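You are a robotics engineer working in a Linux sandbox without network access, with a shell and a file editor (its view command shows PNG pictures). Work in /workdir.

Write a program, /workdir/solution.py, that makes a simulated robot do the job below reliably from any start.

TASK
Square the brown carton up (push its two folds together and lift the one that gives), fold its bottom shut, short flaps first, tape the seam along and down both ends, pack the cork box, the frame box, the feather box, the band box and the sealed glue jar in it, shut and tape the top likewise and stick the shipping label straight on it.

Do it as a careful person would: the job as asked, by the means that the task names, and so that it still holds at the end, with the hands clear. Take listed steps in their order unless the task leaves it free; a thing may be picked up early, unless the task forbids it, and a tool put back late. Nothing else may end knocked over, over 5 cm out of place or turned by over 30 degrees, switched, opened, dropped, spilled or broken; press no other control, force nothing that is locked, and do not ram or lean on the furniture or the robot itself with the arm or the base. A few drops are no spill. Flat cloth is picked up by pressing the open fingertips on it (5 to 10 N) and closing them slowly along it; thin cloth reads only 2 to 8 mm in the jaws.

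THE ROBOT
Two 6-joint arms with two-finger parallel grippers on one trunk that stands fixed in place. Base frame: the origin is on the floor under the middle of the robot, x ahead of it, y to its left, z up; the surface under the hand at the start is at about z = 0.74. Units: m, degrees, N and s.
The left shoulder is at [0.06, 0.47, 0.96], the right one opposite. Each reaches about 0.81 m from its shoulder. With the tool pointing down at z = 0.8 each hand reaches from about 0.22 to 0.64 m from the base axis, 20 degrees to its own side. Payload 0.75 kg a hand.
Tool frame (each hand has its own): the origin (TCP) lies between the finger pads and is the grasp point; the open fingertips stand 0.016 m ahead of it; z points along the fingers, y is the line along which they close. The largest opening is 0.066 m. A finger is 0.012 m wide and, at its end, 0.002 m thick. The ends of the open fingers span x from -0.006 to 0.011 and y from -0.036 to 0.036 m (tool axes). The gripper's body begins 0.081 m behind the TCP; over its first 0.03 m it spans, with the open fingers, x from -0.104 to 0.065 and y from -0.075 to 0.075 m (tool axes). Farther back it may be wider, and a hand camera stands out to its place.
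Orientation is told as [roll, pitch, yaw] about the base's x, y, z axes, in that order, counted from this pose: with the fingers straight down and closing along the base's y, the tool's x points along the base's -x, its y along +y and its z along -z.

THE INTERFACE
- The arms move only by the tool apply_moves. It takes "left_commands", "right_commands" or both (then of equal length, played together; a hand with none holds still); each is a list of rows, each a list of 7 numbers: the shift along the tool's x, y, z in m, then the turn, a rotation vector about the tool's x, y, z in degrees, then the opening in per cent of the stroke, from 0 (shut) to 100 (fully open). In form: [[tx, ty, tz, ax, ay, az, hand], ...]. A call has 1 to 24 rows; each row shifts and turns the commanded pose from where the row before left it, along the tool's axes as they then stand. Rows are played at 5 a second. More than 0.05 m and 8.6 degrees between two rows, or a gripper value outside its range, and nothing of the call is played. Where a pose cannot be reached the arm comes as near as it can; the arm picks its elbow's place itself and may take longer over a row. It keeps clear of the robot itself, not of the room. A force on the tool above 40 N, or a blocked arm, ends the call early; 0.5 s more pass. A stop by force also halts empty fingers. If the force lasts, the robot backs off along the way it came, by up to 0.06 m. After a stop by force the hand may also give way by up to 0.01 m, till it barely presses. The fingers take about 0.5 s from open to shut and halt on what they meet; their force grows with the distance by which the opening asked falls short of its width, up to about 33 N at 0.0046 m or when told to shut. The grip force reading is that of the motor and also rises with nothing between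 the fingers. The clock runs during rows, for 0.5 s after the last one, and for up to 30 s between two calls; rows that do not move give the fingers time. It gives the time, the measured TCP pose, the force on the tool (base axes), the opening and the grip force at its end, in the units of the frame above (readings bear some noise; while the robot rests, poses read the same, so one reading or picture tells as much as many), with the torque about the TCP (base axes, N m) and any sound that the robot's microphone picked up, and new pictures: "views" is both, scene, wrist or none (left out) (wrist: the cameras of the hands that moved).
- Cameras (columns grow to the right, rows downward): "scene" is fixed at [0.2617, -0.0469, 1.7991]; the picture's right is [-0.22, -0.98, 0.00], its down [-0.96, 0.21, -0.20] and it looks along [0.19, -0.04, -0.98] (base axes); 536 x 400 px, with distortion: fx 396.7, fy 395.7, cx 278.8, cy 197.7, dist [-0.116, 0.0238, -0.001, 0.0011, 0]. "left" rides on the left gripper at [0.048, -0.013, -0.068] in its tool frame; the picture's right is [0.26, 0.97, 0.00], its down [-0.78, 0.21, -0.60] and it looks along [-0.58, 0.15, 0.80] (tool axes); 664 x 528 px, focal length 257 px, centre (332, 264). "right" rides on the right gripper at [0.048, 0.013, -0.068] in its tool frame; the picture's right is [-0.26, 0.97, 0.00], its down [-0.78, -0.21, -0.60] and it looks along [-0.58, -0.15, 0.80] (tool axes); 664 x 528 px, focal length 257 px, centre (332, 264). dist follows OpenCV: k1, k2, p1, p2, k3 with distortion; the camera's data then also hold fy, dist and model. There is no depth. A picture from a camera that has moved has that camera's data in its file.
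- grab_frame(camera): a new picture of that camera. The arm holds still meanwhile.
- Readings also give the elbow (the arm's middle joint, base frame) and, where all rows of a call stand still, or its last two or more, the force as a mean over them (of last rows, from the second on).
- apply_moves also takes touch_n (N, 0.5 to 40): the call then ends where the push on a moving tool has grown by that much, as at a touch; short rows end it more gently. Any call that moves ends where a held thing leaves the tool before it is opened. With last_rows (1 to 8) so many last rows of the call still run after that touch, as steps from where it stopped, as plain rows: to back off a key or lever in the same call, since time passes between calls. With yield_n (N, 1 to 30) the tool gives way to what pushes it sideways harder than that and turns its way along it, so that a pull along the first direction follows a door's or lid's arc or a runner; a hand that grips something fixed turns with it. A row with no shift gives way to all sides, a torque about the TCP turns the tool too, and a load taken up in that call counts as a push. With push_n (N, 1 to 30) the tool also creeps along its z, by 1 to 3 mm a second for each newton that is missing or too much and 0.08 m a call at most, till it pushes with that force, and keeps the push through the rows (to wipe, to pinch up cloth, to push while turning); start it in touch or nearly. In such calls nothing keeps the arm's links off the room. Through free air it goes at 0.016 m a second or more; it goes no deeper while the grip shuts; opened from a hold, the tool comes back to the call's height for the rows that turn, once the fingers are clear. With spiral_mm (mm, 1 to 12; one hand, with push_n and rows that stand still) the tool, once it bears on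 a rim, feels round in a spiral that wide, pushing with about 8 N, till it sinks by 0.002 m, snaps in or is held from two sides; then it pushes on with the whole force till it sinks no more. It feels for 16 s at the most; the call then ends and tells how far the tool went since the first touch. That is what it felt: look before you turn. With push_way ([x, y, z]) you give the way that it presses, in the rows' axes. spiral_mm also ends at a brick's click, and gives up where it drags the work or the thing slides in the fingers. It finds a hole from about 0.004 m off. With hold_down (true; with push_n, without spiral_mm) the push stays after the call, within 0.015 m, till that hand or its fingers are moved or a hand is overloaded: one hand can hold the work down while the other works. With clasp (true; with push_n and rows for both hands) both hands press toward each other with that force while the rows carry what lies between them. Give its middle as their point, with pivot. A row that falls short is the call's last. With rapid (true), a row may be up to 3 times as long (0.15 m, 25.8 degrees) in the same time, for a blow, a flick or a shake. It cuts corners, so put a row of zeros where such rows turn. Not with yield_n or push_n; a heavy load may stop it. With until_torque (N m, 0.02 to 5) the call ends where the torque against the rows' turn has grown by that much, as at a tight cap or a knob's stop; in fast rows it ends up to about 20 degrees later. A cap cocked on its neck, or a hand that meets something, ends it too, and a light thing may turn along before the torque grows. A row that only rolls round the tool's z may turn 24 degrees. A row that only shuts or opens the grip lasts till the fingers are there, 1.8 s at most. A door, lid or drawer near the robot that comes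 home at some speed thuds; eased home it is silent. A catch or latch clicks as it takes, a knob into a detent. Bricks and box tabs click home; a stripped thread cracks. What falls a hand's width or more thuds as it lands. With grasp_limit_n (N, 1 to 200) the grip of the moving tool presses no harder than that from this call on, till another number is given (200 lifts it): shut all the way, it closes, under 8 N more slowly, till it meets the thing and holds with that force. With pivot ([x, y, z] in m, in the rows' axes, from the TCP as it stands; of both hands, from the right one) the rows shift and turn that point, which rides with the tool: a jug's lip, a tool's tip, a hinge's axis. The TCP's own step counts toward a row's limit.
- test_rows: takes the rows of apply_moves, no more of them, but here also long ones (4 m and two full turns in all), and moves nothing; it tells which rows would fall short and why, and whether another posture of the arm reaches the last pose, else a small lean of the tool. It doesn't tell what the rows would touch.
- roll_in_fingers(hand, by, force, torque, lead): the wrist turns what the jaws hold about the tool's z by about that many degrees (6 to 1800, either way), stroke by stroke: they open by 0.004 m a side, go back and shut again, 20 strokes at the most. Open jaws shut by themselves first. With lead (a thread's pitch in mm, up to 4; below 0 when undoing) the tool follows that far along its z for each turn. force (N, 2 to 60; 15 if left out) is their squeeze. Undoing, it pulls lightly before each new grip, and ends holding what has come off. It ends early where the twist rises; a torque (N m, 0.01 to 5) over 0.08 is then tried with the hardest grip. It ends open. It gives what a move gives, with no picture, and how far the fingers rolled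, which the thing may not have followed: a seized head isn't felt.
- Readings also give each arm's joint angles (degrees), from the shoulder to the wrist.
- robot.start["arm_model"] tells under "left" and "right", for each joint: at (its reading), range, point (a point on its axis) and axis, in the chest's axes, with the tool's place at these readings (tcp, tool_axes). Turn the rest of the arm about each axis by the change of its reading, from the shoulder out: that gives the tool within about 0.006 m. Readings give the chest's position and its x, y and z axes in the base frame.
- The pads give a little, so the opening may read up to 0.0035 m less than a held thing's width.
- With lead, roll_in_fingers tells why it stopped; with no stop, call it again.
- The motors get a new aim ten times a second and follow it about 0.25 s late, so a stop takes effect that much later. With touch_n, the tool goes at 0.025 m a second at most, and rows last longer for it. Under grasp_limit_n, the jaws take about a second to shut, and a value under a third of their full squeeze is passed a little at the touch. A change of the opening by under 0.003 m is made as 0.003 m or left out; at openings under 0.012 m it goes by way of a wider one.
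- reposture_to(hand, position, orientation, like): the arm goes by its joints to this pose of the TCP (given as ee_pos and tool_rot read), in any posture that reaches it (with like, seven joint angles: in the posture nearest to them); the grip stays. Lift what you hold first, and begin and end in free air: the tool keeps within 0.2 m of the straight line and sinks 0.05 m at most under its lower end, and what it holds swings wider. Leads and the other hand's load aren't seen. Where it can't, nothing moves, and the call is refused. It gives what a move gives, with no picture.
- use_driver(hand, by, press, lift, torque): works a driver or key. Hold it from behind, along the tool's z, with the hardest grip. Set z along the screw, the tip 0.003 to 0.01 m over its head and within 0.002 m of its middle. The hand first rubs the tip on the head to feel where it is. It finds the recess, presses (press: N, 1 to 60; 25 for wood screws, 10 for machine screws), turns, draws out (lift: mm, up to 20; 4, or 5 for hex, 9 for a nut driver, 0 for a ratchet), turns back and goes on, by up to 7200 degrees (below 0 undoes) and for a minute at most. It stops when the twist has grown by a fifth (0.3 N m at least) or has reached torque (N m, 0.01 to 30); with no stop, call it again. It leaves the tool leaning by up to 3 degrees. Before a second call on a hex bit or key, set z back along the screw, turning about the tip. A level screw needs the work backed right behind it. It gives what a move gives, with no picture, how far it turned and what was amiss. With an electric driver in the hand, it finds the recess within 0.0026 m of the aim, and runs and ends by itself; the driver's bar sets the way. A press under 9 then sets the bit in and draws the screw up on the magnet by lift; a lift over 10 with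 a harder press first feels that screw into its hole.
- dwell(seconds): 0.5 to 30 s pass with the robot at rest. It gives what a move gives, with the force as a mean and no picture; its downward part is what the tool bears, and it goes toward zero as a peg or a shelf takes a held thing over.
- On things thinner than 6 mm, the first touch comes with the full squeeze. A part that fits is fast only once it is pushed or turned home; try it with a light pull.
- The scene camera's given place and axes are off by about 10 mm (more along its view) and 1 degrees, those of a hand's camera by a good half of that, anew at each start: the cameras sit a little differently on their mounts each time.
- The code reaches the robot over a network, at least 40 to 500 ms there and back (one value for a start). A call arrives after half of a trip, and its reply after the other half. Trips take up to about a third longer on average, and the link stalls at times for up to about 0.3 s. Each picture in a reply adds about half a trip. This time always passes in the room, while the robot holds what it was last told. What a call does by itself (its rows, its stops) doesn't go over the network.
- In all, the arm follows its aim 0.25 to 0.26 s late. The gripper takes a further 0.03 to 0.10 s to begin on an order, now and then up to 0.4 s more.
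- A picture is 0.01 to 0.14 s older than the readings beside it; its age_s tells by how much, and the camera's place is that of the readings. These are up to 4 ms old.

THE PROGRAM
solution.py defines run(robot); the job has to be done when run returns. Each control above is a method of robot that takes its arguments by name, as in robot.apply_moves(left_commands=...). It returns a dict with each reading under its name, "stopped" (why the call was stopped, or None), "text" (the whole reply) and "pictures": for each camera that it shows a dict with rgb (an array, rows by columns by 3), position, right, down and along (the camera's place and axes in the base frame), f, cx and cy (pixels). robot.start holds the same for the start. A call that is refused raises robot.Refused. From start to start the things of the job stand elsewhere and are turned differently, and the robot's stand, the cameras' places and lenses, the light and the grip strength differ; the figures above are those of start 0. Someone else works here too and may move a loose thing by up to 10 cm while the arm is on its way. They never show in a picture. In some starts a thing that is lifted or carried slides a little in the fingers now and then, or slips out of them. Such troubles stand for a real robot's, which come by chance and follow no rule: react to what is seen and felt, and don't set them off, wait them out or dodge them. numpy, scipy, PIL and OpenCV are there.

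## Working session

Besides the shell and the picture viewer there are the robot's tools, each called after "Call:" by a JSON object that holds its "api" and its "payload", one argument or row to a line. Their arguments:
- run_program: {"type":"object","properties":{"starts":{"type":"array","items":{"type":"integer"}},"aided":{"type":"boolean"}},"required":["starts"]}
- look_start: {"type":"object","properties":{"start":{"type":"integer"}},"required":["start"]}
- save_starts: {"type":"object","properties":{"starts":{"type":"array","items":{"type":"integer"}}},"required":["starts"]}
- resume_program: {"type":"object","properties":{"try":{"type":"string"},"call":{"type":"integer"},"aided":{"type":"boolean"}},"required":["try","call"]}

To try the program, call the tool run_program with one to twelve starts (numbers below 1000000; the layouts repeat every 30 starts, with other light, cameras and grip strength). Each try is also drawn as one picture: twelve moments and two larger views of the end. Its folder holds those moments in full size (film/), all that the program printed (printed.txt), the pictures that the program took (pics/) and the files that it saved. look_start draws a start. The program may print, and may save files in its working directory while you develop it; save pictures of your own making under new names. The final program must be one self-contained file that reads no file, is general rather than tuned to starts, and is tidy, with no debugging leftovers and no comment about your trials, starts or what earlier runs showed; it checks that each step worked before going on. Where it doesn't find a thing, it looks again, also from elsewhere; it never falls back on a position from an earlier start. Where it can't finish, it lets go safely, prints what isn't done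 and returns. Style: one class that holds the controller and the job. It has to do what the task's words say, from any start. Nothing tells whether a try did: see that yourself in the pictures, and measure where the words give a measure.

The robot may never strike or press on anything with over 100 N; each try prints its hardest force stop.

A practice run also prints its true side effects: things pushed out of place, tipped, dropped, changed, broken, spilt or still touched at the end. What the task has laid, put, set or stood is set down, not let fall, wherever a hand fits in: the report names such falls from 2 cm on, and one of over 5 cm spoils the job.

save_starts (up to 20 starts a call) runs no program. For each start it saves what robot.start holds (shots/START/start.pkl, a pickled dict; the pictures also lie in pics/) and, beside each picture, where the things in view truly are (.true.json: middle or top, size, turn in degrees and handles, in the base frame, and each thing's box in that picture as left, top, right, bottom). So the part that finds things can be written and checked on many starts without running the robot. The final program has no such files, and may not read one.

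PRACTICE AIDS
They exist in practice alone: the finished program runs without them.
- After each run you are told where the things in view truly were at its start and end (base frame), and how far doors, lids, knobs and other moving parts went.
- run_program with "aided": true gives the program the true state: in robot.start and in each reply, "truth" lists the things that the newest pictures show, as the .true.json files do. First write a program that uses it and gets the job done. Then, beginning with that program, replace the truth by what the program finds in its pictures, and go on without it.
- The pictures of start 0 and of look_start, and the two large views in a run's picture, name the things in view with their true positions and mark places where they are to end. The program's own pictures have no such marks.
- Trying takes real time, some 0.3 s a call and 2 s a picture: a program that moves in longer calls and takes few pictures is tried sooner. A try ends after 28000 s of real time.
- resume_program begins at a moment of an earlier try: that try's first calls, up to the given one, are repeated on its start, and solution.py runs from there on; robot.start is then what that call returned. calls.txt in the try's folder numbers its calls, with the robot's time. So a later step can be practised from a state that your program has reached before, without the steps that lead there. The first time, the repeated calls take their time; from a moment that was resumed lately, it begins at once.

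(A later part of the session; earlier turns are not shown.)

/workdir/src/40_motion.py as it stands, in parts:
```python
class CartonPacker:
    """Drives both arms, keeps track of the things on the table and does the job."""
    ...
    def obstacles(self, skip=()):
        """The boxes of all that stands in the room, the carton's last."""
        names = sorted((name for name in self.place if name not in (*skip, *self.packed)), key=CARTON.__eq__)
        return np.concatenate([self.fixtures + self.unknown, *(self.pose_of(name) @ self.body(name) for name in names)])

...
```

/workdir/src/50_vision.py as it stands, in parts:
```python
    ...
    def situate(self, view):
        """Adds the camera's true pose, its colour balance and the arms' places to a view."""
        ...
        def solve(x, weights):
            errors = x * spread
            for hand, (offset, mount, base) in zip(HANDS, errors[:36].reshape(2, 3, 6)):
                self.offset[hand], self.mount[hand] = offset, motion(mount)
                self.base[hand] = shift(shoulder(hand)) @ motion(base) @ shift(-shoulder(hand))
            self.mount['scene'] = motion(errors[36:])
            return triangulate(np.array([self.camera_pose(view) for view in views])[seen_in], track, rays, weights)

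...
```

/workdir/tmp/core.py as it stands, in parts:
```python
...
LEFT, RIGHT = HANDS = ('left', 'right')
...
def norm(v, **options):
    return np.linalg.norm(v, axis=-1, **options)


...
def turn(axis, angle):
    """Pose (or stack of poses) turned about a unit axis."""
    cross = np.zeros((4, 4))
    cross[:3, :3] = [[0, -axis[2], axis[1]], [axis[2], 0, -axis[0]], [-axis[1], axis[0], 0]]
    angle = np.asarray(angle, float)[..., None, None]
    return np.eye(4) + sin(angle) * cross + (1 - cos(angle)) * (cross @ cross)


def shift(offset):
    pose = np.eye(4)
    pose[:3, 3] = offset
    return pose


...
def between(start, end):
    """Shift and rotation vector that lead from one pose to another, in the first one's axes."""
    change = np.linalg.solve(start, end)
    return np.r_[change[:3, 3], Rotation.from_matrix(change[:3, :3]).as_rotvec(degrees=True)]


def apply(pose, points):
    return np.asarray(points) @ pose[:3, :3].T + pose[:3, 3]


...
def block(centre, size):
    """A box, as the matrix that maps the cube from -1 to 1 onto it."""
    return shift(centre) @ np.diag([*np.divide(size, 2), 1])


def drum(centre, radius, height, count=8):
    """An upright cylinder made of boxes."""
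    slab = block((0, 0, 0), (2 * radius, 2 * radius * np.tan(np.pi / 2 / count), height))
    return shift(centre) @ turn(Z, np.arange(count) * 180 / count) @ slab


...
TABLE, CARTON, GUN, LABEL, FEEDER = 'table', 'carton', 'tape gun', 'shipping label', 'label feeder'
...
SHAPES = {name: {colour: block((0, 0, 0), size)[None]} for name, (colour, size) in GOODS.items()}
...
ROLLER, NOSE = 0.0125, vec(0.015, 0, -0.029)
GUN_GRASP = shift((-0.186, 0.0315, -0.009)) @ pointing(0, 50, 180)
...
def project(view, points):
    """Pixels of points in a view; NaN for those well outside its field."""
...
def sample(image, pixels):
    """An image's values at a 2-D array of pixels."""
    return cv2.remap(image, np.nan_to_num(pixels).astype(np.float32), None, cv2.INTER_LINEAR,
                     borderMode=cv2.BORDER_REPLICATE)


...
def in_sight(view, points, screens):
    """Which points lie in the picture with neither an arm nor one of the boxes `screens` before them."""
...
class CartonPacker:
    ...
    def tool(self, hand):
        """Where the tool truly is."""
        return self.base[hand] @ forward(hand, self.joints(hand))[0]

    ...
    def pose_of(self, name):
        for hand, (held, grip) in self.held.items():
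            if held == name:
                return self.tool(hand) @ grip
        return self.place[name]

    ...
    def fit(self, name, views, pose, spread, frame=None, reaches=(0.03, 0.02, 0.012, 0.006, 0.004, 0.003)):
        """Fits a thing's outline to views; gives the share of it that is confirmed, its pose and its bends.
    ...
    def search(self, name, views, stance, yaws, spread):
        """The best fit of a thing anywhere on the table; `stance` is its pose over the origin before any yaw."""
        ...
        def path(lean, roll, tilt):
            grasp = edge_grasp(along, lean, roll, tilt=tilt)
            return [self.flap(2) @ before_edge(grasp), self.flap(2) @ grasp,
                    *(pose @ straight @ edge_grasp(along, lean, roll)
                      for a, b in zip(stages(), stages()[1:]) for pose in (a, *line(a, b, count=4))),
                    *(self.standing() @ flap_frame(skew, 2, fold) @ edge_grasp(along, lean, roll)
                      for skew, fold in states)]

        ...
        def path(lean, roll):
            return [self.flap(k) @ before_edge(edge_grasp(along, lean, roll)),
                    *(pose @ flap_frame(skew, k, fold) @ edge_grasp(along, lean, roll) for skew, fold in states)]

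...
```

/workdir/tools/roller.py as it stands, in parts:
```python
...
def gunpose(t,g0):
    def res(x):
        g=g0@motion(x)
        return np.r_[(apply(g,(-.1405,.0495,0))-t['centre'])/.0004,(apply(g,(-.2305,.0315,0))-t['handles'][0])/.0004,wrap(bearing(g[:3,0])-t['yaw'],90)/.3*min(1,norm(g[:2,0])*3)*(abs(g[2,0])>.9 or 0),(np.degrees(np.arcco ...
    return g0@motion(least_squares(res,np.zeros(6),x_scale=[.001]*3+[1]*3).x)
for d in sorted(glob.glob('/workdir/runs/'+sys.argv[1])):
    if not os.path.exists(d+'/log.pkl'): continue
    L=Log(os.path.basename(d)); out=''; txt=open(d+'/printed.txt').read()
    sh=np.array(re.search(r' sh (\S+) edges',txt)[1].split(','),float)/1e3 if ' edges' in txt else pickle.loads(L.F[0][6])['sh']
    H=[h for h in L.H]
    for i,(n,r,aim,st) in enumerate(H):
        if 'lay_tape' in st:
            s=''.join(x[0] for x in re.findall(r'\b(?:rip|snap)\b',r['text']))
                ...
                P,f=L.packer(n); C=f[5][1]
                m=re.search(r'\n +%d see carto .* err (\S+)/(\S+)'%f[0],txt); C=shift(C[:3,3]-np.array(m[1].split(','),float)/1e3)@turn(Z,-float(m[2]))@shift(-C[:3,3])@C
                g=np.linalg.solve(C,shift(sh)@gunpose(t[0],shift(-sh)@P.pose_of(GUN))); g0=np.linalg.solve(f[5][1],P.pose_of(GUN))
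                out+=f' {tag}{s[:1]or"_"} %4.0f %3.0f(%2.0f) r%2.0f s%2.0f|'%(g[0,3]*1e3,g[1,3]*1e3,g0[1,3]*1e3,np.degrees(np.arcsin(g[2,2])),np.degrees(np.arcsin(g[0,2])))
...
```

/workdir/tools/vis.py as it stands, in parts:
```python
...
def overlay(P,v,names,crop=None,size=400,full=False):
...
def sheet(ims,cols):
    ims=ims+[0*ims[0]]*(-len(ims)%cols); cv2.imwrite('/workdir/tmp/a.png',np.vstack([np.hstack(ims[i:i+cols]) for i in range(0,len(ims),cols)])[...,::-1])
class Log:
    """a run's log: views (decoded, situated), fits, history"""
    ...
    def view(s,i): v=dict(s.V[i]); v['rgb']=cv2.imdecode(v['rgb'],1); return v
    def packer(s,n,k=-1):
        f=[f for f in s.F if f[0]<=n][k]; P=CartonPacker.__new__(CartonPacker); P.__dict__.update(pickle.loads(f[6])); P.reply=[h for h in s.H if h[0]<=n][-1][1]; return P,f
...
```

```bash
cd /workdir && sed -e "s/tag='P' if.*/tag='P' if 'press_tape' in st else st[-4][:2] if 'go_by' not in st and 'hold_top' not in st and 'check_grip' not in st and 'move' not in st else ''/" -e "s/out+=f' {tag}.*/out+=f'\\\\n  {n} {tag:2}{s[:1]or chr(95)} %4.0f %3.0f(%2.0f) z%3.0f r%2.0f s%2.0f w%.1f'%(g[0,3]*1e3,g[1,3]*1e3,g0[1,3]*1e3,(g[2,3]-FACE)*1e3,np.degrees(np.arcsin(g[2,2])),np.degrees(np.arcsin(g[0,2])),r['right_grip_width']*1e3)+str((P.joints(RIGHT)-aim[RIGHT]).round(1))+str(aim[RIGHT].round()) if g[0,3]<0 else ''/" tools/roller.py > tmp/t4.py; python3 tmp/t4.py '099_start1' | cut -c1-150 | head -48;  python3 tmp/t4.py '099_start18' | cut -c1-150 | tail -13
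```

```text
/099_start1 
  331 lo_ -138   7( 8) z 36 r 1 s-2 w21.9[-0.  -0.   0.5 -0.1 -0.1  0.2][ 14.   9.  79.  36.  56. -43.]
  332 go_ -135  -4( 1) z-39 r-0 s 2 w21.9[-0.   0.3 -0.1 -0.4 -0.   0.2][  8.  15.  88.  53.  52. -58.]
  333 tr_ -132  -2( 2) z-40 r-1 s 0 w21.9[-0.1 -0.   0.6  0.2 -0.1 -0.2][  8.  15.  88.  53.  52. -58.]
  334 go_ -121  -5( 0) z-38 r-1 s 2 w21.9[-0.3 -0.3  0.7  0.6 -0.4 -0.6][ 10.  13.  91.  53.  50. -58.]
  335 P r -119  -6(-1) z-44 r-1 s 1 w23.2[ 0.5 -0.3  0.8  1.1  0.5  1.8][ 10.  13.  91.  53.  50. -58.]
  336 gor -119 -12(-4) z -2 r-1 s 2 w23.5[0.9 0.2 0.2 1.2 0.5 1.8][ 10.  12.  85.  49.  55. -50.]
  337 go_ -120 -10(-1) z 10 r-2 s 2 w21.9[-0.  -0.2 -0.1  0.2  0.1 -0.1][ 10.  12.  84.  48.  55. -49.]
  338 go_ -119   8( 3) z 27 r-0 s-9 w21.9[-0.2 -0.2  0.2  0.3  0.5  0.1][ 20.   3.  88.  32.  46. -42.]
  339 go_  -90  -6( 3) z 25 r-2 s 2 w21.9[-0.1 -0.4  0.1  0.6  0.7 -0.1][ 28.  -2.  93.  20.  39. -34.]
  340 go_  -90  -6( 2) z 17 r-2 s 0 w21.9[ 0.1 -0.5  0.2  0.3  0.3  0.3][ 28.  -2.  95.  21.  38. -35.]
  341 P r  -91  -6( 3) z 15 r-2 s 0 w21.9[ 0.  -0.4  0.5  0.6  0.3 -0.7][ 28.  -2.  95.  21.  38. -35.]
  342 gor  -41  -3( 6) z 15 r-2 s 0 w21.9[-0.4 -0.8  0.8  0.2  0.3 -1.2][ 37.  -4.  98.  10.  35. -20.]
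  343 pr_  -39  -2( 6) z 15 r-2 s-1 w21.9[-0.3 -0.8  0.8  0.1  0.3 -0.7][ 37.  -4.  98.  10.  35. -20.]
/099_start1 
  753 lo_ -137   6( 9) z 35 r 2 s-1 w21.9[ 0.1  0.2  0.1 -0.2  0.4  0.2][ 14.   8.  94.  44.  45. -56.]
  754 go_ -135  -1( 1) z-40 r-1 s 0 w21.9[-0.   0.1  0.  -0.2  0.1  0. ][  9.  18. 100.  65.  44. -74.]
  755 tr_ -133  -1( 1) z-40 r-1 s-0 w21.9[-0.1  0.1 -0.   0.1  0.3 -0.1][  9.  18. 100.  65.  44. -74.]
  756 go_ -120  -3(-1) z-41 r-1 s 0 w21.9[-0.   0.   0.3  0.5 -0.5 -0.8][ 11.  16. 102.  66.  42. -75.]
  757 P r -120  -5(-1) z-48 r-1 s 1 w23.2[0.7 0.  0.8 1.3 0.1 1.3][ 11.  16. 102.  66.  42. -75.]
  758 gor -120  -4(-2) z -8 r-1 s-1 w23.5[1.  0.  0.8 1.1 0.1 1.3][ 11.  13.  98.  59.  46. -65.]
  759 go_ -121 -14( 1) z  2 r-4 s 4 w21.9[-0.1  0.   0.6  0.4 -0.4 -0.6][ 11.  13.  97.  58.  46. -64.]
  760 go_ -117  14(-1) z 26 r-1 s-20 w21.9[ 0.   0.   0.2  0.2 -0.3  0.4][ 21.   3. 103.  42.  34. -55.]
  761 go_  -93 -11( 0) z 22 r-4 s-2 w21.9[ 0.2 -0.2  0.4 -0.1 -0.5  0.7][ 29.  -1. 108.  29.  25. -44.]
  762 go_  -91 -14(-3) z 16 r-4 s-0 w21.9[ 0.2  0.1 -0.4  0.3  0.1  0.6][ 29.  -1. 109.  31.  24. -46.]
  763 P _  -91 -12(-2) z 15 r-4 s-2 w21.9[ 0.1 -0.1  0.   0.3 -0.3  0.2][ 29.  -1. 109.  31.  24. -46.]
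  764 P _  -93 -16(-1) z 15 r-5 s 1 w21.9[ 0.1 -0.1  0.1 -0.3 -0.3  0.8][ 29.  -1. 109.  31.  24. -46.]
  765 P _  -92 -16(-1) z 15 r-5 s 1 w21.9[ 0.1 -0.2  0.1 -0.4 -0.3  0.7][ 29.  -1. 109.  31.  24. -46.]
  766 go_  -45 -16( 3) z 16 r-6 s-1 w21.9[-0.3 -0.8  0.8 -0.3 -0.5 -1.4][ 38.  -3. 112.  13.  20. -24.]
  767 pr_  -43 -16( 3) z 16 r-6 s-1 w21.9[-0.1 -0.9  0.9 -0.7 -0.5 -0.8][ 38.  -3. 112.  13.  20. -24.]
/099_start1 
  832 lo_ -140   5(12) z 32 r 1 s 1 w21.9[ 0.  -0.3  0.7 -0.3  0.1  0.4][ 14.   8.  94.  44.  45. -56.]
  833 go_ -130  -2( 5) z-42 r-1 s-1 w21.9[ 0.  -0.3  0.9 -0.1  0.  -0.2][  9.  19.  97.  63.  46. -73.]
  834 tr_ -135  -8(-0) z-39 r-1 s 1 w21.9[-0.1  0.  -0.2 -0.   0.2  0.1][  9.  19.  97.  63.  46. -73.]
  835 go_ -122  -9(-2) z-39 r-2 s-1 w21.9[-0.2  0.2 -0.7 -0.3  0.2  0.4][ 11.  17. 100.  64.  44. -73.]
  836 P r -119 -10(-4) z-44 r-1 s 0 w23.0[0.5 0.1 0.1 1.2 0.5 1.4][ 11.  17. 100.  64.  44. -73.]
  837 gor -119 -10(-4) z -4 r-1 s-1 w23.2[ 0.9  0.2 -0.   0.5  0.4  2.4][ 11.  14.  96.  58.  48. -65.]
  838 go_ -120 -14( 0) z  5 r-3 s 2 w21.9[ 0.  -0.2  0.  -0.3 -0.2  0.7][ 11.  14.  95.  57.  48. -64.]
  839 go_ -120 -19(-4) z 28 r-4 s 1 w21.9[ 0.   0.2 -0.6 -0.  -0.   0.7][ 20.   4. 101.  42.  36. -56.]
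  840 go_  -94 -14(-3) z 24 r-3 s-2 w21.9[ 0.   0.3 -0.8 -0.3  0.3  1. ][ 28.  -1. 107.  30.  27. -46.]
  841 go_  -93 -18(-4) z 17 r-4 s-1 w21.9[ 0.1  0.1 -0.7  0.5  0.3  0.1][ 28.  -0. 108.  32.  26. -48.]
  842 P _  -93 -17(-3) z 15 r-4 s 1 w21.9[ 0.2  0.2 -0.4 -0.6 -0.1  1.2][ 28.  -0. 108.  32.  26. -48.]
  843 P _  -93 -17(-2) z 15 r-4 s 1 w21.9[ 0.2  0.2 -0.5 -0.9 -0.1  1.3][ 28.  -0. 108.  32.  26. -48.]
  844 P _  -92 -16(-2) z 15 r-3 s-1 w21.9[ 0.2  0.2 -0.4 -0.4 -0.   0.3][ 28.  -0. 108.  32.  26. -48.]
  845 gor  -42 -10( 2) z 15 r-3 s-2 w21.9[-0.2 -0.4  0.2 -0.5 -0.1 -0.9][ 38.  -3. 111.  17.  22. -28.]
  846 pr_  -42 -10( 2) z 15 r-3 s-2 w21.9[-0.1 -0.5  0.2 -0.6 -0.1 -0.8][ 38.  -3. 111.  17.  22. -28.]
  684 lo_ -139  -0(10) z 32 r-0 s 2 w22.0[ 0.   0.   0.6  0.4 -0.2 -0.2][ 15.   8.  94.  45.  45. -57.]
  685 go_ -135  -6( 4) z-40 r-3 s 0 w22.0[-0.1 -0.2  0.6 -0.1 -0.  -0.4][  9.  18.  99.  65.  45. -76.]
  686 tr_ -132 -11( 0) z-37 r-3 s 2 w22.0[-0.1  0.1  0.2  0.4  0.2  0.1][  9.  18.  99.  65.  45. -76.]
  687 go_ -122 -12(-3) z-38 r-3 s 1 w22.0[ 0.2  0.4 -0.7 -0.3 -0.3  0.7][ 11.  16. 101.  66.  44. -76.]
  688 P r -120 -14(-4) z-41 r-3 s 1 w23.0[ 0.6  0.3 -0.   1.   0.6  2.1][ 11.  16. 101.  66.  44. -76.]
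  689 gor -121 -16(-5) z -4 r-3 s 1 w23.8[ 1.   0.5 -0.1  0.9  0.5  2.9][ 11.  13.  97.  60.  47. -67.]
  690 go_ -119 -16(-2) z  8 r-5 s 1 w22.0[ 0.1  0.2 -0.1  0.2 -0.2  0.2][ 11.  13.  97.  59.  47. -66.]
  691 go_ -116  13(-3) z 30 r-1 s-22 w22.0[ 0.2  0.3 -0.4 -0.3 -0.2  1.2][ 21.   3. 103.  45.  35. -59.]
  692 go_  -92 -18(-5) z 27 r-5 s 0 w22.0[ 0.   0.4 -0.6  0.8 -0.   0.3][ 29.  -2. 108.  33.  26. -49.]
  693 go_  -93 -16(-3) z 19 r-5 s-1 w22.0[ 0.3  0.2 -0.7 -0.6  0.4  1.5][ 29.  -1. 110.  35.  24. -51.]
  694 P r  -92 -14(-1) z 16 r-4 s-2 w22.0[ 0.3  0.3 -0.4 -0.5  0.2  1.1][ 29.  -1. 110.  35.  24. -51.]
  695 gor  -39 -13( 2) z 17 r-5 s 0 w22.0[ 0.1 -0.3  0.1 -1.5  0.2  1.3][ 39.  -4. 113.  19.  20. -30.]
  696 pr_  -40 -13( 3) z 17 r-5 s-1 w22.0[ 0.1 -0.3  0.1 -1.6  0.2  1.4][ 39.  -4. 113.  19.  20. -30.]
```

```bash
cd /workdir && cat > tmp/t5.py <<'E'
import sys; sys.path.insert(0,'/workdir/tools')
from vis import *
ims=[]
for run,n in (('099_start18',684),('099_start1',331)):
    L=Log(run); P,f=L.packer(n)
    ims+=[overlay(P,L.view(i),[GUN],None,500) for i in f[2]]
sheet(ims,3)
E
python3 tmp/t5.py
```

```text
(no output)
```

View /workdir/tmp/a.png

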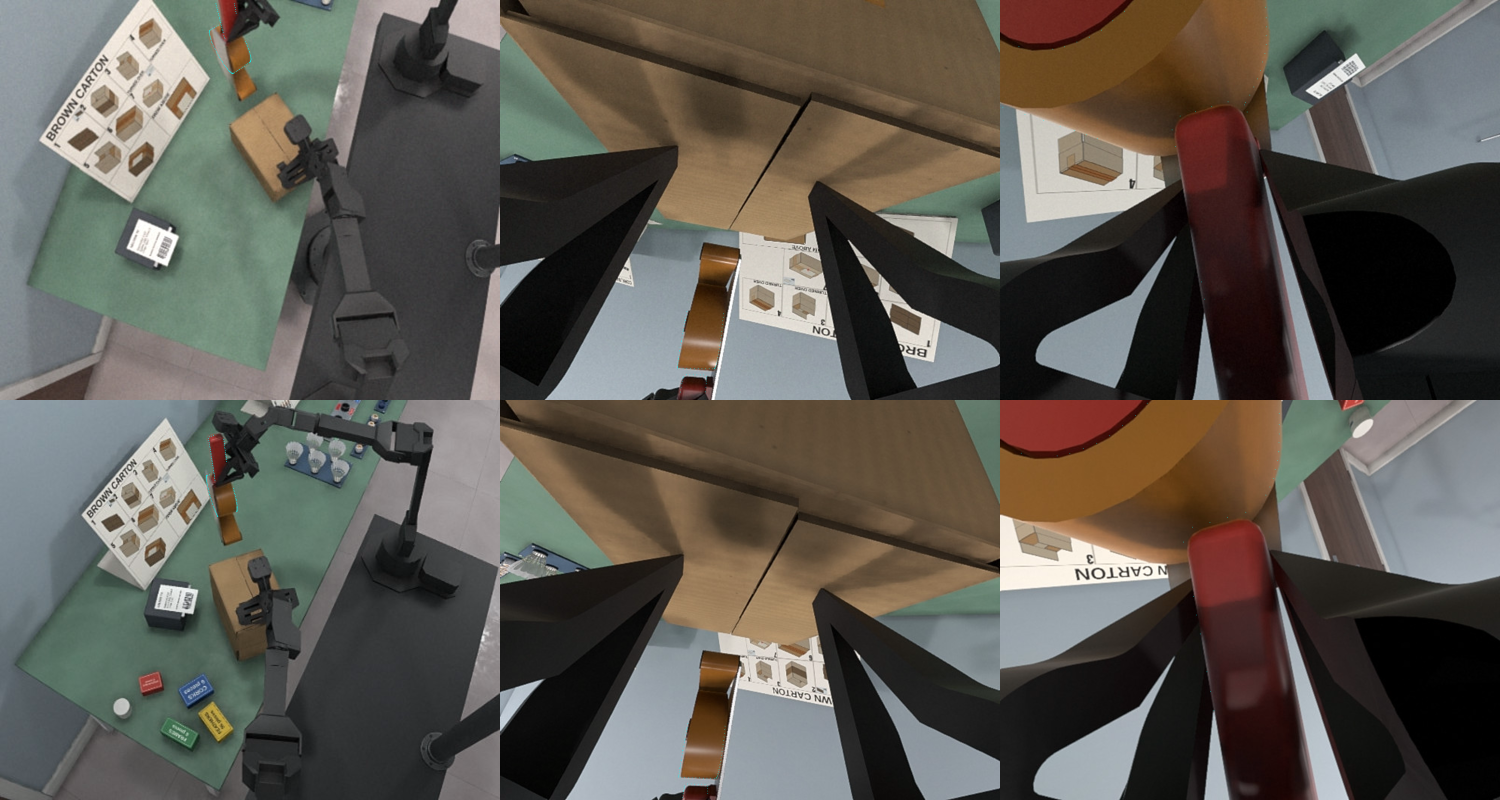

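```bash
cd /workdir && cat > tmp/t5.py <<'E'
import sys; sys.path.insert(0,'/workdir/tools')
from vis import *
L=Log('099_start18'); P,f=L.packer(70); g=P.place[GUN]
c=[]
for v in L.V:
    if v['n']<60 and v['camera']=='right' or v['n']==2:
        v=P.situate(L.view(v['id'])); p=apply(g,[(0,0,0),(-.15,0,0)])
        if in_sight(v,p,P.obstacles([GUN])).all(): c.append((norm(v['pose'][:3,3]-p[0]),v))
c.sort(key=first); ims=[]
for d,v in c[:3]:
    xs,ys=np.meshgrid(np.arange(-.17,.04,.00042),np.arange(.13,-.05,-.00042))
    im=sample(v['rgb'],project(v,apply(g,np.stack([xs,ys,0*xs+.024],-1)))).copy()
    for x in np.arange(-.16,.04,.02):
        for y in np.arange(-.04,.13,.02): cv2.circle(im,(int((x+.17)/.00042),int((.13-y)/.00042)),3 if abs(x)+abs(y)<1e-6 else 1,(0,255,255),-1)
    ims.append(im); print(d,np.linalg.solve(g,v['pose'])[:3,3])
P,f=L.packer(684)
v=L.view(f[2][1]); ims.append(cv2.resize(v['rgb'][300:528,150:416],ims[0].shape[1::-1],interpolation=cv2.INTER_CUBIC))
v=L.view(f[2][0]); ims.append(cv2.resize(v['rgb'][0:128,190:340],ims[0].shape[1::-1],interpolation=cv2.INTER_CUBIC))
P,f=L.packer(100); v=[v for v in L.V if v['camera']=='scene' and v['n']>60][0]; v=L.view(v['id']); ims.append(sample(v['rgb'],project(v,apply(g,np.stack([xs,ys,0*xs+.024],-1)))))
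sheet(ims,3)
E
python3 tmp/t5.py
```

```text
0.6026323756897425 [-0.267  0.386  0.378]
0.6157855862404391 [-0.323  0.476  0.219]
```

View /workdir/tmp/a.png

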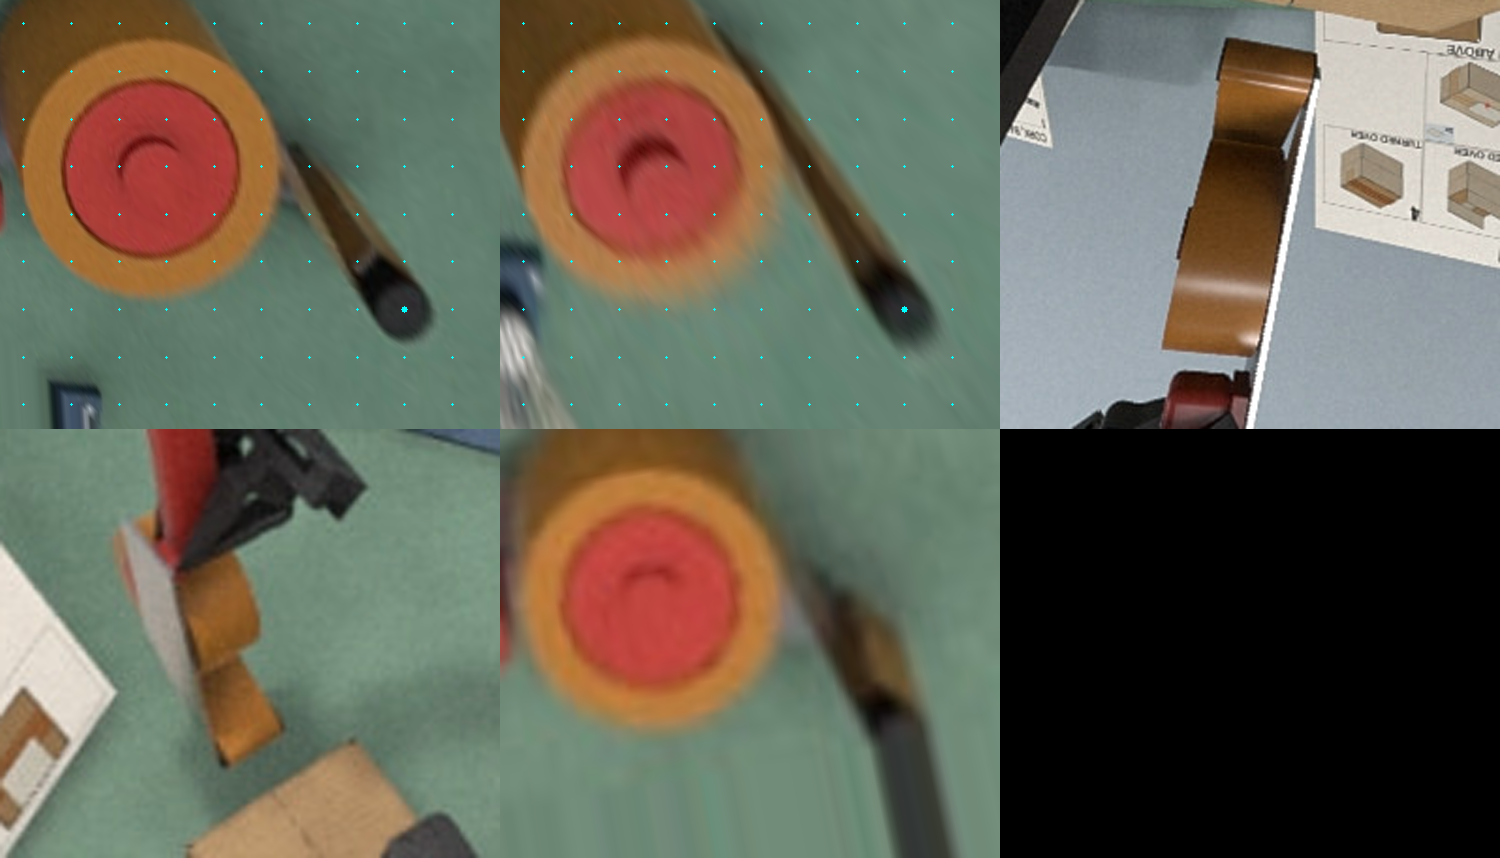

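```bash
cd /workdir && cat > tmp/t6.py <<'E'
import sys; sys.path.insert(0,'/workdir/tools')
from vis import *
import core
src=open('/workdir/tools/roller.py').read(); exec(src[:src.index('for d in sorted')])
OLD=dict(SHAPES[GUN])
NEW={'tape':np.array([*drum((-0.107, 0.0595, 0), 0.0537, 0.049, 14),*drum((0,0,0),ROLLER,0.049,4),shift((-.028,.051,0))@turn(Z,-48.7)@block((0,0,0),(.114,.0004,.049))]),'red':OLD['red'],
  None:np.array([shift((-.09,.03,-.0275))@turn(Z,-18)@block((0,0,0),(.2,.035,.003))])}
for d in sorted(glob.glob('/workdir/runs/099_*')):
    L=Log(os.path.basename(d)); txt=open(d+'/printed.txt').read()
    sh=np.array(re.search(r' sh (\S+) edges',txt)[1].split(','),float)/1e3
    for n,r,aim,st in L.H:
        if 'lay_tape' in st and 'see' in st:
            P,f=L.packer(n); C=f[5][1]; t=[t for t in r['truth'] if 'gun' in t['name']]
            m=re.search(r'\n +%d see carto .* err (\S+)/(\S+)'%f[0],txt); C=shift(C[:3,3]-np.array(m[1].split(','),float)/1e3)@turn(Z,-float(m[2]))@shift(-C[:3,3])@C
            g=np.linalg.solve(C,shift(sh)@gunpose(t[0],shift(-sh)@P.pose_of(GUN)))
            V=[L.view(i) for i in f[2]]; tool=P.tool(RIGHT); nom=tool@np.linalg.inv(GUN_GRASP)
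            out='%s %d true %3.0f nominal %3.0f'%(d[-7:],n,g[1,3]*1e3,(np.linalg.solve(f[5][1],nom)-g)[1,3]*1e3)
            for S in (OLD,NEW):
                SHAPES[GUN]=S
                for vs in ([V[0],V[2]],V,V[:2],V[1:2]):
                    s,p,_=P.fit(GUN,vs,nom,(0.004,0.0005,0.004,.5,10,.5),tool); e=(np.linalg.solve(f[5][1],p)-g)[:3,3]*1e3
                    out+=' | %.2f %3.0f %2.0f'%(s,e[1],e[2])
            print(out)
            SHAPES[GUN]=OLD
E
python3 tmp/t6.py | cut -c1-200
```

```text
_start1 331 true   7 nominal  -5 | 0.54   0 -7 | 0.55  -2 -7 | 0.52  -3 -6 | 0.54  -3 -6 | 0.62   1 -7 | 0.50  -3 -6 | 0.61  -3 -4 | 0.64  -3 -4
_start1 753 true   6 nominal  -6 | 0.52   2 -5 | 0.51  -2 -6 | 0.55  -3 -6 | 0.60  -3 -6 | 0.60   1 -5 | 0.63  -3 -5 | 0.61  -3 -4 | 0.64  -3 -4
_start1 832 true   5 nominal   1 | 0.51   7 -3 | 0.52   2 -6 | 0.57   0 -5 | 0.66   2 -5 | 0.60   5 -4 | 0.62   1 -4 | 0.64   0 -3 | 0.61   1 -3
start12 258 true -30 nominal  30 | 0.36   5 -8 | 0.34   5 -7 | 0.44   6 -7 | 0.40   4 -6 | 0.61   6 -9 | 0.47   6 -6 | 0.55   6 -6 | 0.52   5 -6
start12 669 true -26 nominal  28 | 0.49  -1 -7 | 0.48  -2 -6 | 0.45  -0 -6 | 0.38  -2 -5 | 0.54   0 -9 | 0.45   0 -6 | 0.39   1 -4 | 0.27   6 -5
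start13 300 true -27 nominal  28 | 0.44   1 -6 | 0.40   1 -6 | 0.29   2 -6 | 0.24   2 -6 | 0.43   2 -7 | 0.45   2 -6 | 0.39   2 -3 | 0.39   2 -3
start14 297 true -12 nominal  13 | 0.57  -1 -6 | 0.33   2 -5 | 0.26   3 -5 | 0.33   4 -5 | 0.56   0 -6 | 0.52   3 -5 | 0.56   3 -4 | 0.56   3 -3
start14 726 true -11 nominal  13 | 0.58   1 -7 | 0.48   5 -6 | 0.46   6 -6 | 0.41   7 -6 | 0.65   3 -7 | 0.62   5 -5 | 0.60   5 -4 | 0.62   6 -4
start15 319 true -32 nominal  33 | 0.39  16 -12 | 0.42   5 -6 | 0.43   5 -7 | 0.37   3 -6 | 0.47   7 -10 | 0.42   6 -7 | 0.44   5 -7 | 0.30   6 -7
start15 721 true -23 nominal  24 | 0.47   5 -8 | 0.40   3 -6 | 0.42   3 -6 | 0.39   2 -6 | 0.48   4 -8 | 0.48   3 -6 | 0.51   3 -6 | 0.48   3 -6
start17 218 true   1 nominal  -2 | 0.57  -2 -7 | 0.62  -1 -6 | 0.60  -1 -6 | 0.62   0 -6 | 0.67  -1 -6 | 0.68  -0 -5 | 0.73  -0 -5 | 0.73  -0 -5
start18 218 true   4 nominal   0 | 0.49  10 -9 | 0.50   6 -8 | 0.47   2 -7 | 0.48   2 -7 | 0.53   7 -10 | 0.57   2 -6 | 0.68   3 -5 | 0.74   3 -5
start18 684 true  -0 nominal   2 | 0.42   6 -9 | 0.51   5 -7 | 0.48   2 -6 | 0.58   4 -6 | 0.52   6 -8 | 0.56   2 -5 | 0.60   2 -5 | 0.68   2 -5
start19 202 true   5 nominal  -4 | 0.56  -7 -8 | 0.60  -5 -8 | 0.28  -8 -7 | 0.33  -2 -8 | 0.63  -9 -9 | 0.55  -2 -7 | 0.70  -2 -4 | 0.75  -1 -4
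start19 684 true  -0 nominal   0 | 0.63  -4 -6 | 0.61  -4 -6 | 0.59  -3 -5 | 0.00   0 -6 | 0.61  -5 -6 | 0.58   1 -5 | 0.69   1 -2 | 0.75   1 -2
start20 226 true   1 nominal   2 | 0.62   1 -4 | 0.61   0 -5 | 0.57  -0 -5 | 0.53   2 -5 | 0.63  -2 -5 | 0.61   0 -5 | 0.68   0 -3 | 0.65   1 -3
start20 649 true   3 nominal  -4 | 0.58  -4 -6 | 0.55  -3 -6 | 0.46  -5 -6 | 0.52  -2 -6 | 0.57  -6 -6 | 0.57  -4 -6 | 0.58  -4 -4 | 0.61  -3 -4
start38 284 true   3 nominal  -3 | 0.54  -2 -9 | 0.54  -2 -9 | 0.64  -0 -7 | 0.32  -3 -8 | 0.61  -2 -9 | 0.64  -2 -7 | 0.74  -2 -4 | 0.70  -2 -4
start38 728 true   0 nominal  -5 | 0.58  -4 -7 | 0.58  -3 -7 | 0.64  -2 -6 | 0.43  -3 -6 | 0.60  -4 -7 | 0.61  -5 -6 | 0.72  -4 -3 | 0.65  -5 -3
```

```bash
cd /workdir && python3 - <<'E'
s=open('tmp/t6.py').read()
s=s[:s.index("            for S in (OLD,NEW)")]+'''            SHAPES[GUN]=NEW
            for vs in (V,V[:2]):
                for sp in ((0.004,0.0005,0.004,.5,10,.5),(0.004,0.002,0.004,1,10,1)):
                    s,p,_=max((P.fit(GUN,vs,tool@turn(Y,dr)@np.linalg.inv(GUN_GRASP),sp,tool) for dr in (0,-6,-12,6)),key=first); e=(np.linalg.solve(f[5][1],p)-g)[:3,3]*1e3
                    out+=' | %.2f %3.0f %3.0f %2.0f'%(s,e[0],e[1],e[2])
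            print(out)
            if (d[-2:],n) in (('13',300),('15',319)):
                P.held[RIGHT]=GUN,np.linalg.solve(tool,p); ims+=[overlay(P,v,[GUN],True,480) for v in V]
sheet(ims,3)
'''
open('tmp/t7.py','w').write(s.replace("OLD=dict","ims=[];OLD=dict"))
E
python3 tmp/t7.py
```

```text
_start1 331 true   7 nominal  -5 | 0.54  -4  -3 -6 | 0.52  -4  -3 -6 | 0.62  -5  -3 -4 | 0.65  -4  -3 -4
_start1 753 true   6 nominal  -6 | 0.64  -3  -3 -4 | 0.66  -3  -3 -4 | 0.62  -4  -3 -4 | 0.65  -5  -3 -4
_start1 832 true   5 nominal   1 | 0.62  -4   1 -4 | 0.60   0  -0 -3 | 0.64  -4   0 -3 | 0.62  -5   2 -3
start12 258 true -30 nominal  30 | 0.47  -1   6 -6 | 0.49   1   7 -5 | 0.55  -5   6 -6 | 0.56  -5   6 -5
start12 669 true -26 nominal  28 | 0.47   2  -1 -5 | 0.53   5  -0 -4 | 0.56  -1  -1 -4 | 0.62  -2   0 -4
start13 300 true -27 nominal  28 | 0.48  -1   1 -6 | 0.48   1   2 -5 | 0.53  -2   2 -3 | 0.63  -3   3 -3
start14 297 true -12 nominal  13 | 0.52   0   3 -5 | 0.53   2   3 -3 | 0.56  -3   3 -4 | 0.59  -6   3 -4
start14 726 true -11 nominal  13 | 0.63  -2   5 -5 | 0.62  -0   5 -4 | 0.64  -6   6 -4 | 0.68  -9   6 -5
start15 319 true -32 nominal  33 | 0.42  -1   4 -6 | 0.43  -6   6 -6 | 0.44  -5   5 -7 | 0.55  -5   5 -5
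start15 721 true -23 nominal  24 | 0.48  -1   3 -6 | 0.49  -2   3 -7 | 0.53  -1   3 -6 | 0.56  -3   4 -5
start17 218 true   1 nominal  -2 | 0.69  -2  -1 -5 | 0.70   0  -0 -4 | 0.74  -4  -0 -5 | 0.72  -5  -0 -4
start18 218 true   4 nominal   0 | 0.60  -3   3 -6 | 0.60  -2   3 -6 | 0.68  -5   3 -5 | 0.66  -5   3 -5
start18 684 true  -0 nominal   2 | 0.58  -4   3 -6 | 0.55  -4   2 -6 | 0.64  -5   3 -5 | 0.63  -6   3 -5
start19 202 true   5 nominal  -4 | 0.55  -2  -2 -7 | 0.64   1  -2 -4 | 0.71  -5  -2 -4 | 0.69  -6  -2 -4
start19 684 true  -0 nominal   0 | 0.58   1   1 -5 | 0.63   5   2 -2 | 0.69  -1   1 -2 | 0.70  -3   2 -2
start20 226 true   1 nominal   2 | 0.61  -4   0 -5 | 0.67  -3   1 -4 | 0.68  -5   1 -3 | 0.72  -5   1 -3
start20 649 true   3 nominal  -4 | 0.58  -2  -3 -6 | 0.62  -1  -3 -5 | 0.58  -3  -3 -4 | 0.67  -4  -3 -4
start38 284 true   3 nominal  -3 | 0.64   0  -2 -7 | 0.72   4  -2 -4 | 0.75  -1  -2 -4 | 0.78   1  -2 -4
start38 728 true   0 nominal  -5 | 0.65   1  -5 -5 | 0.70   4  -5 -3 | 0.73  -1  -4 -3 | 0.76   0  -4 -3
```

View /workdir/tmp/a.png

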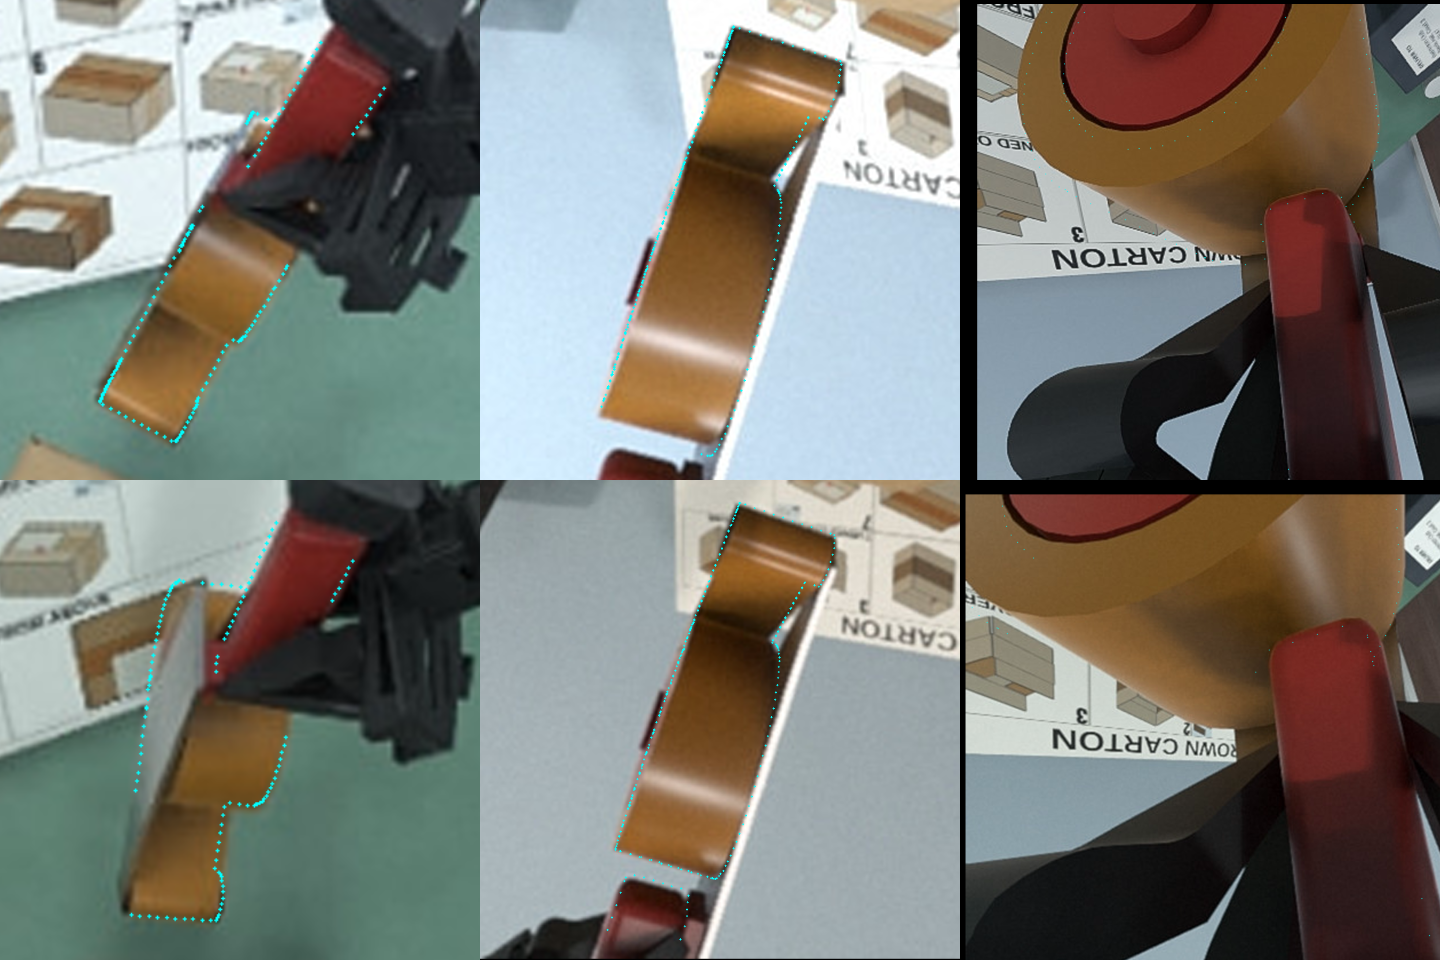

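```bash
cd /workdir && python3 - <<'E'
s=open('tmp/t6.py').read()
s=s[:s.index("for d in sorted(glob.glob('/workdir/runs/099_*")]+'''
for d in sorted(glob.glob('/workdir/runs/099_*')):
    L=Log(os.path.basename(d)); out=d[-7:]; seen=set()
    for f in L.F:
        key=tuple(L.V[i]['camera'] for i in f[2])[:3]
        if f[1]==GUN and key not in seen:
            seen.add(key)
            P=CartonPacker.__new__(CartonPacker); P.__dict__.update(pickle.loads(f[6])); P.reply=[h for h in L.H if h[0]<=f[0]][-1][1]
            SHAPES[GUN]=NEW; s,p,_=P.fit(GUN,[L.view(i) for i in f[2]],*f[3],**f[4]); e=between(f[5][1],p)
            out+=' | %s %.2f>%.2f %.0f %.1f'%(''.join(k[0] for k in key),f[5][0],s,1e3*norm(e[:3]),norm(e[3:]))
    print(out)
'''
open('tmp/t7.py','w').write(s)
E
python3 tmp/t7.py
```

```text
_start1 | sll 0.78>0.40 7 1.3 | s 0.93>0.82 0 0.0 | rs 0.84>0.74 0 0.0 | r 0.72>0.71 0 0.0 | sr 0.55>0.64 1 0.3
start12 | sll 0.79>0.15 51 14.4 | s 0.89>0.72 0 0.0 | rs 0.86>0.72 0 0.0 | r 0.76>0.76 0 0.0 | sr 0.40>0.63 2 0.7
start13 | sll 0.82>0.24 37 10.5 | s 0.90>0.72 0 0.0 | rs 0.86>0.70 0 0.0 | r 0.74>0.76 0 0.0 | sr 0.43>0.42 1 0.4
start14 | sll 0.85>0.12 25 6.6 | s 0.89>0.70 0 0.0 | rs 0.85>0.73 0 0.0 | r 0.78>0.77 0 0.0 | sr 0.57>0.59 2 0.5
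start15 | sll 0.78>0.17 9 5.3 | s 0.91>0.75 0 0.0 | rs 0.84>0.73 0 0.0 | r 0.71>0.75 0 0.0 | sr 0.35>0.46 13 3.8
start17 | sll 0.87>0.16 18 3.9 | s 0.86>0.71 0 0.0 | rs 0.85>0.71 0 0.1 | r 0.80>0.80 0 0.1 | sr 0.59>0.64 2 0.5
start18 | sll 0.88>0.21 17 5.3 | s 0.89>0.80 0 0.0 | rs 0.82>0.75 0 0.0 | r 0.66>0.66 0 0.0 | sr 0.51>0.54 4 1.7
start19 | sll 0.87>0.12 11 1.7 | s 0.77>0.65 0 0.0 | rs 0.79>0.69 0 0.0 | r 0.75>0.75 0 0.1 | sr 0.60>0.64 3 0.7
start20 | sll 0.83>0.08 15 7.1 | s 0.84>0.62 0 0.0 | rs 0.80>0.68 0 0.0 | r 0.73>0.74 0 0.0 | sr 0.60>0.58 4 1.2
start38 | sll 0.90>0.19 15 6.5 | s 0.94>0.75 0 0.0 | rs 0.84>0.72 0 0.0 | r 0.76>0.76 0 0.0 | sr 0.54>0.63 1 0.2
```

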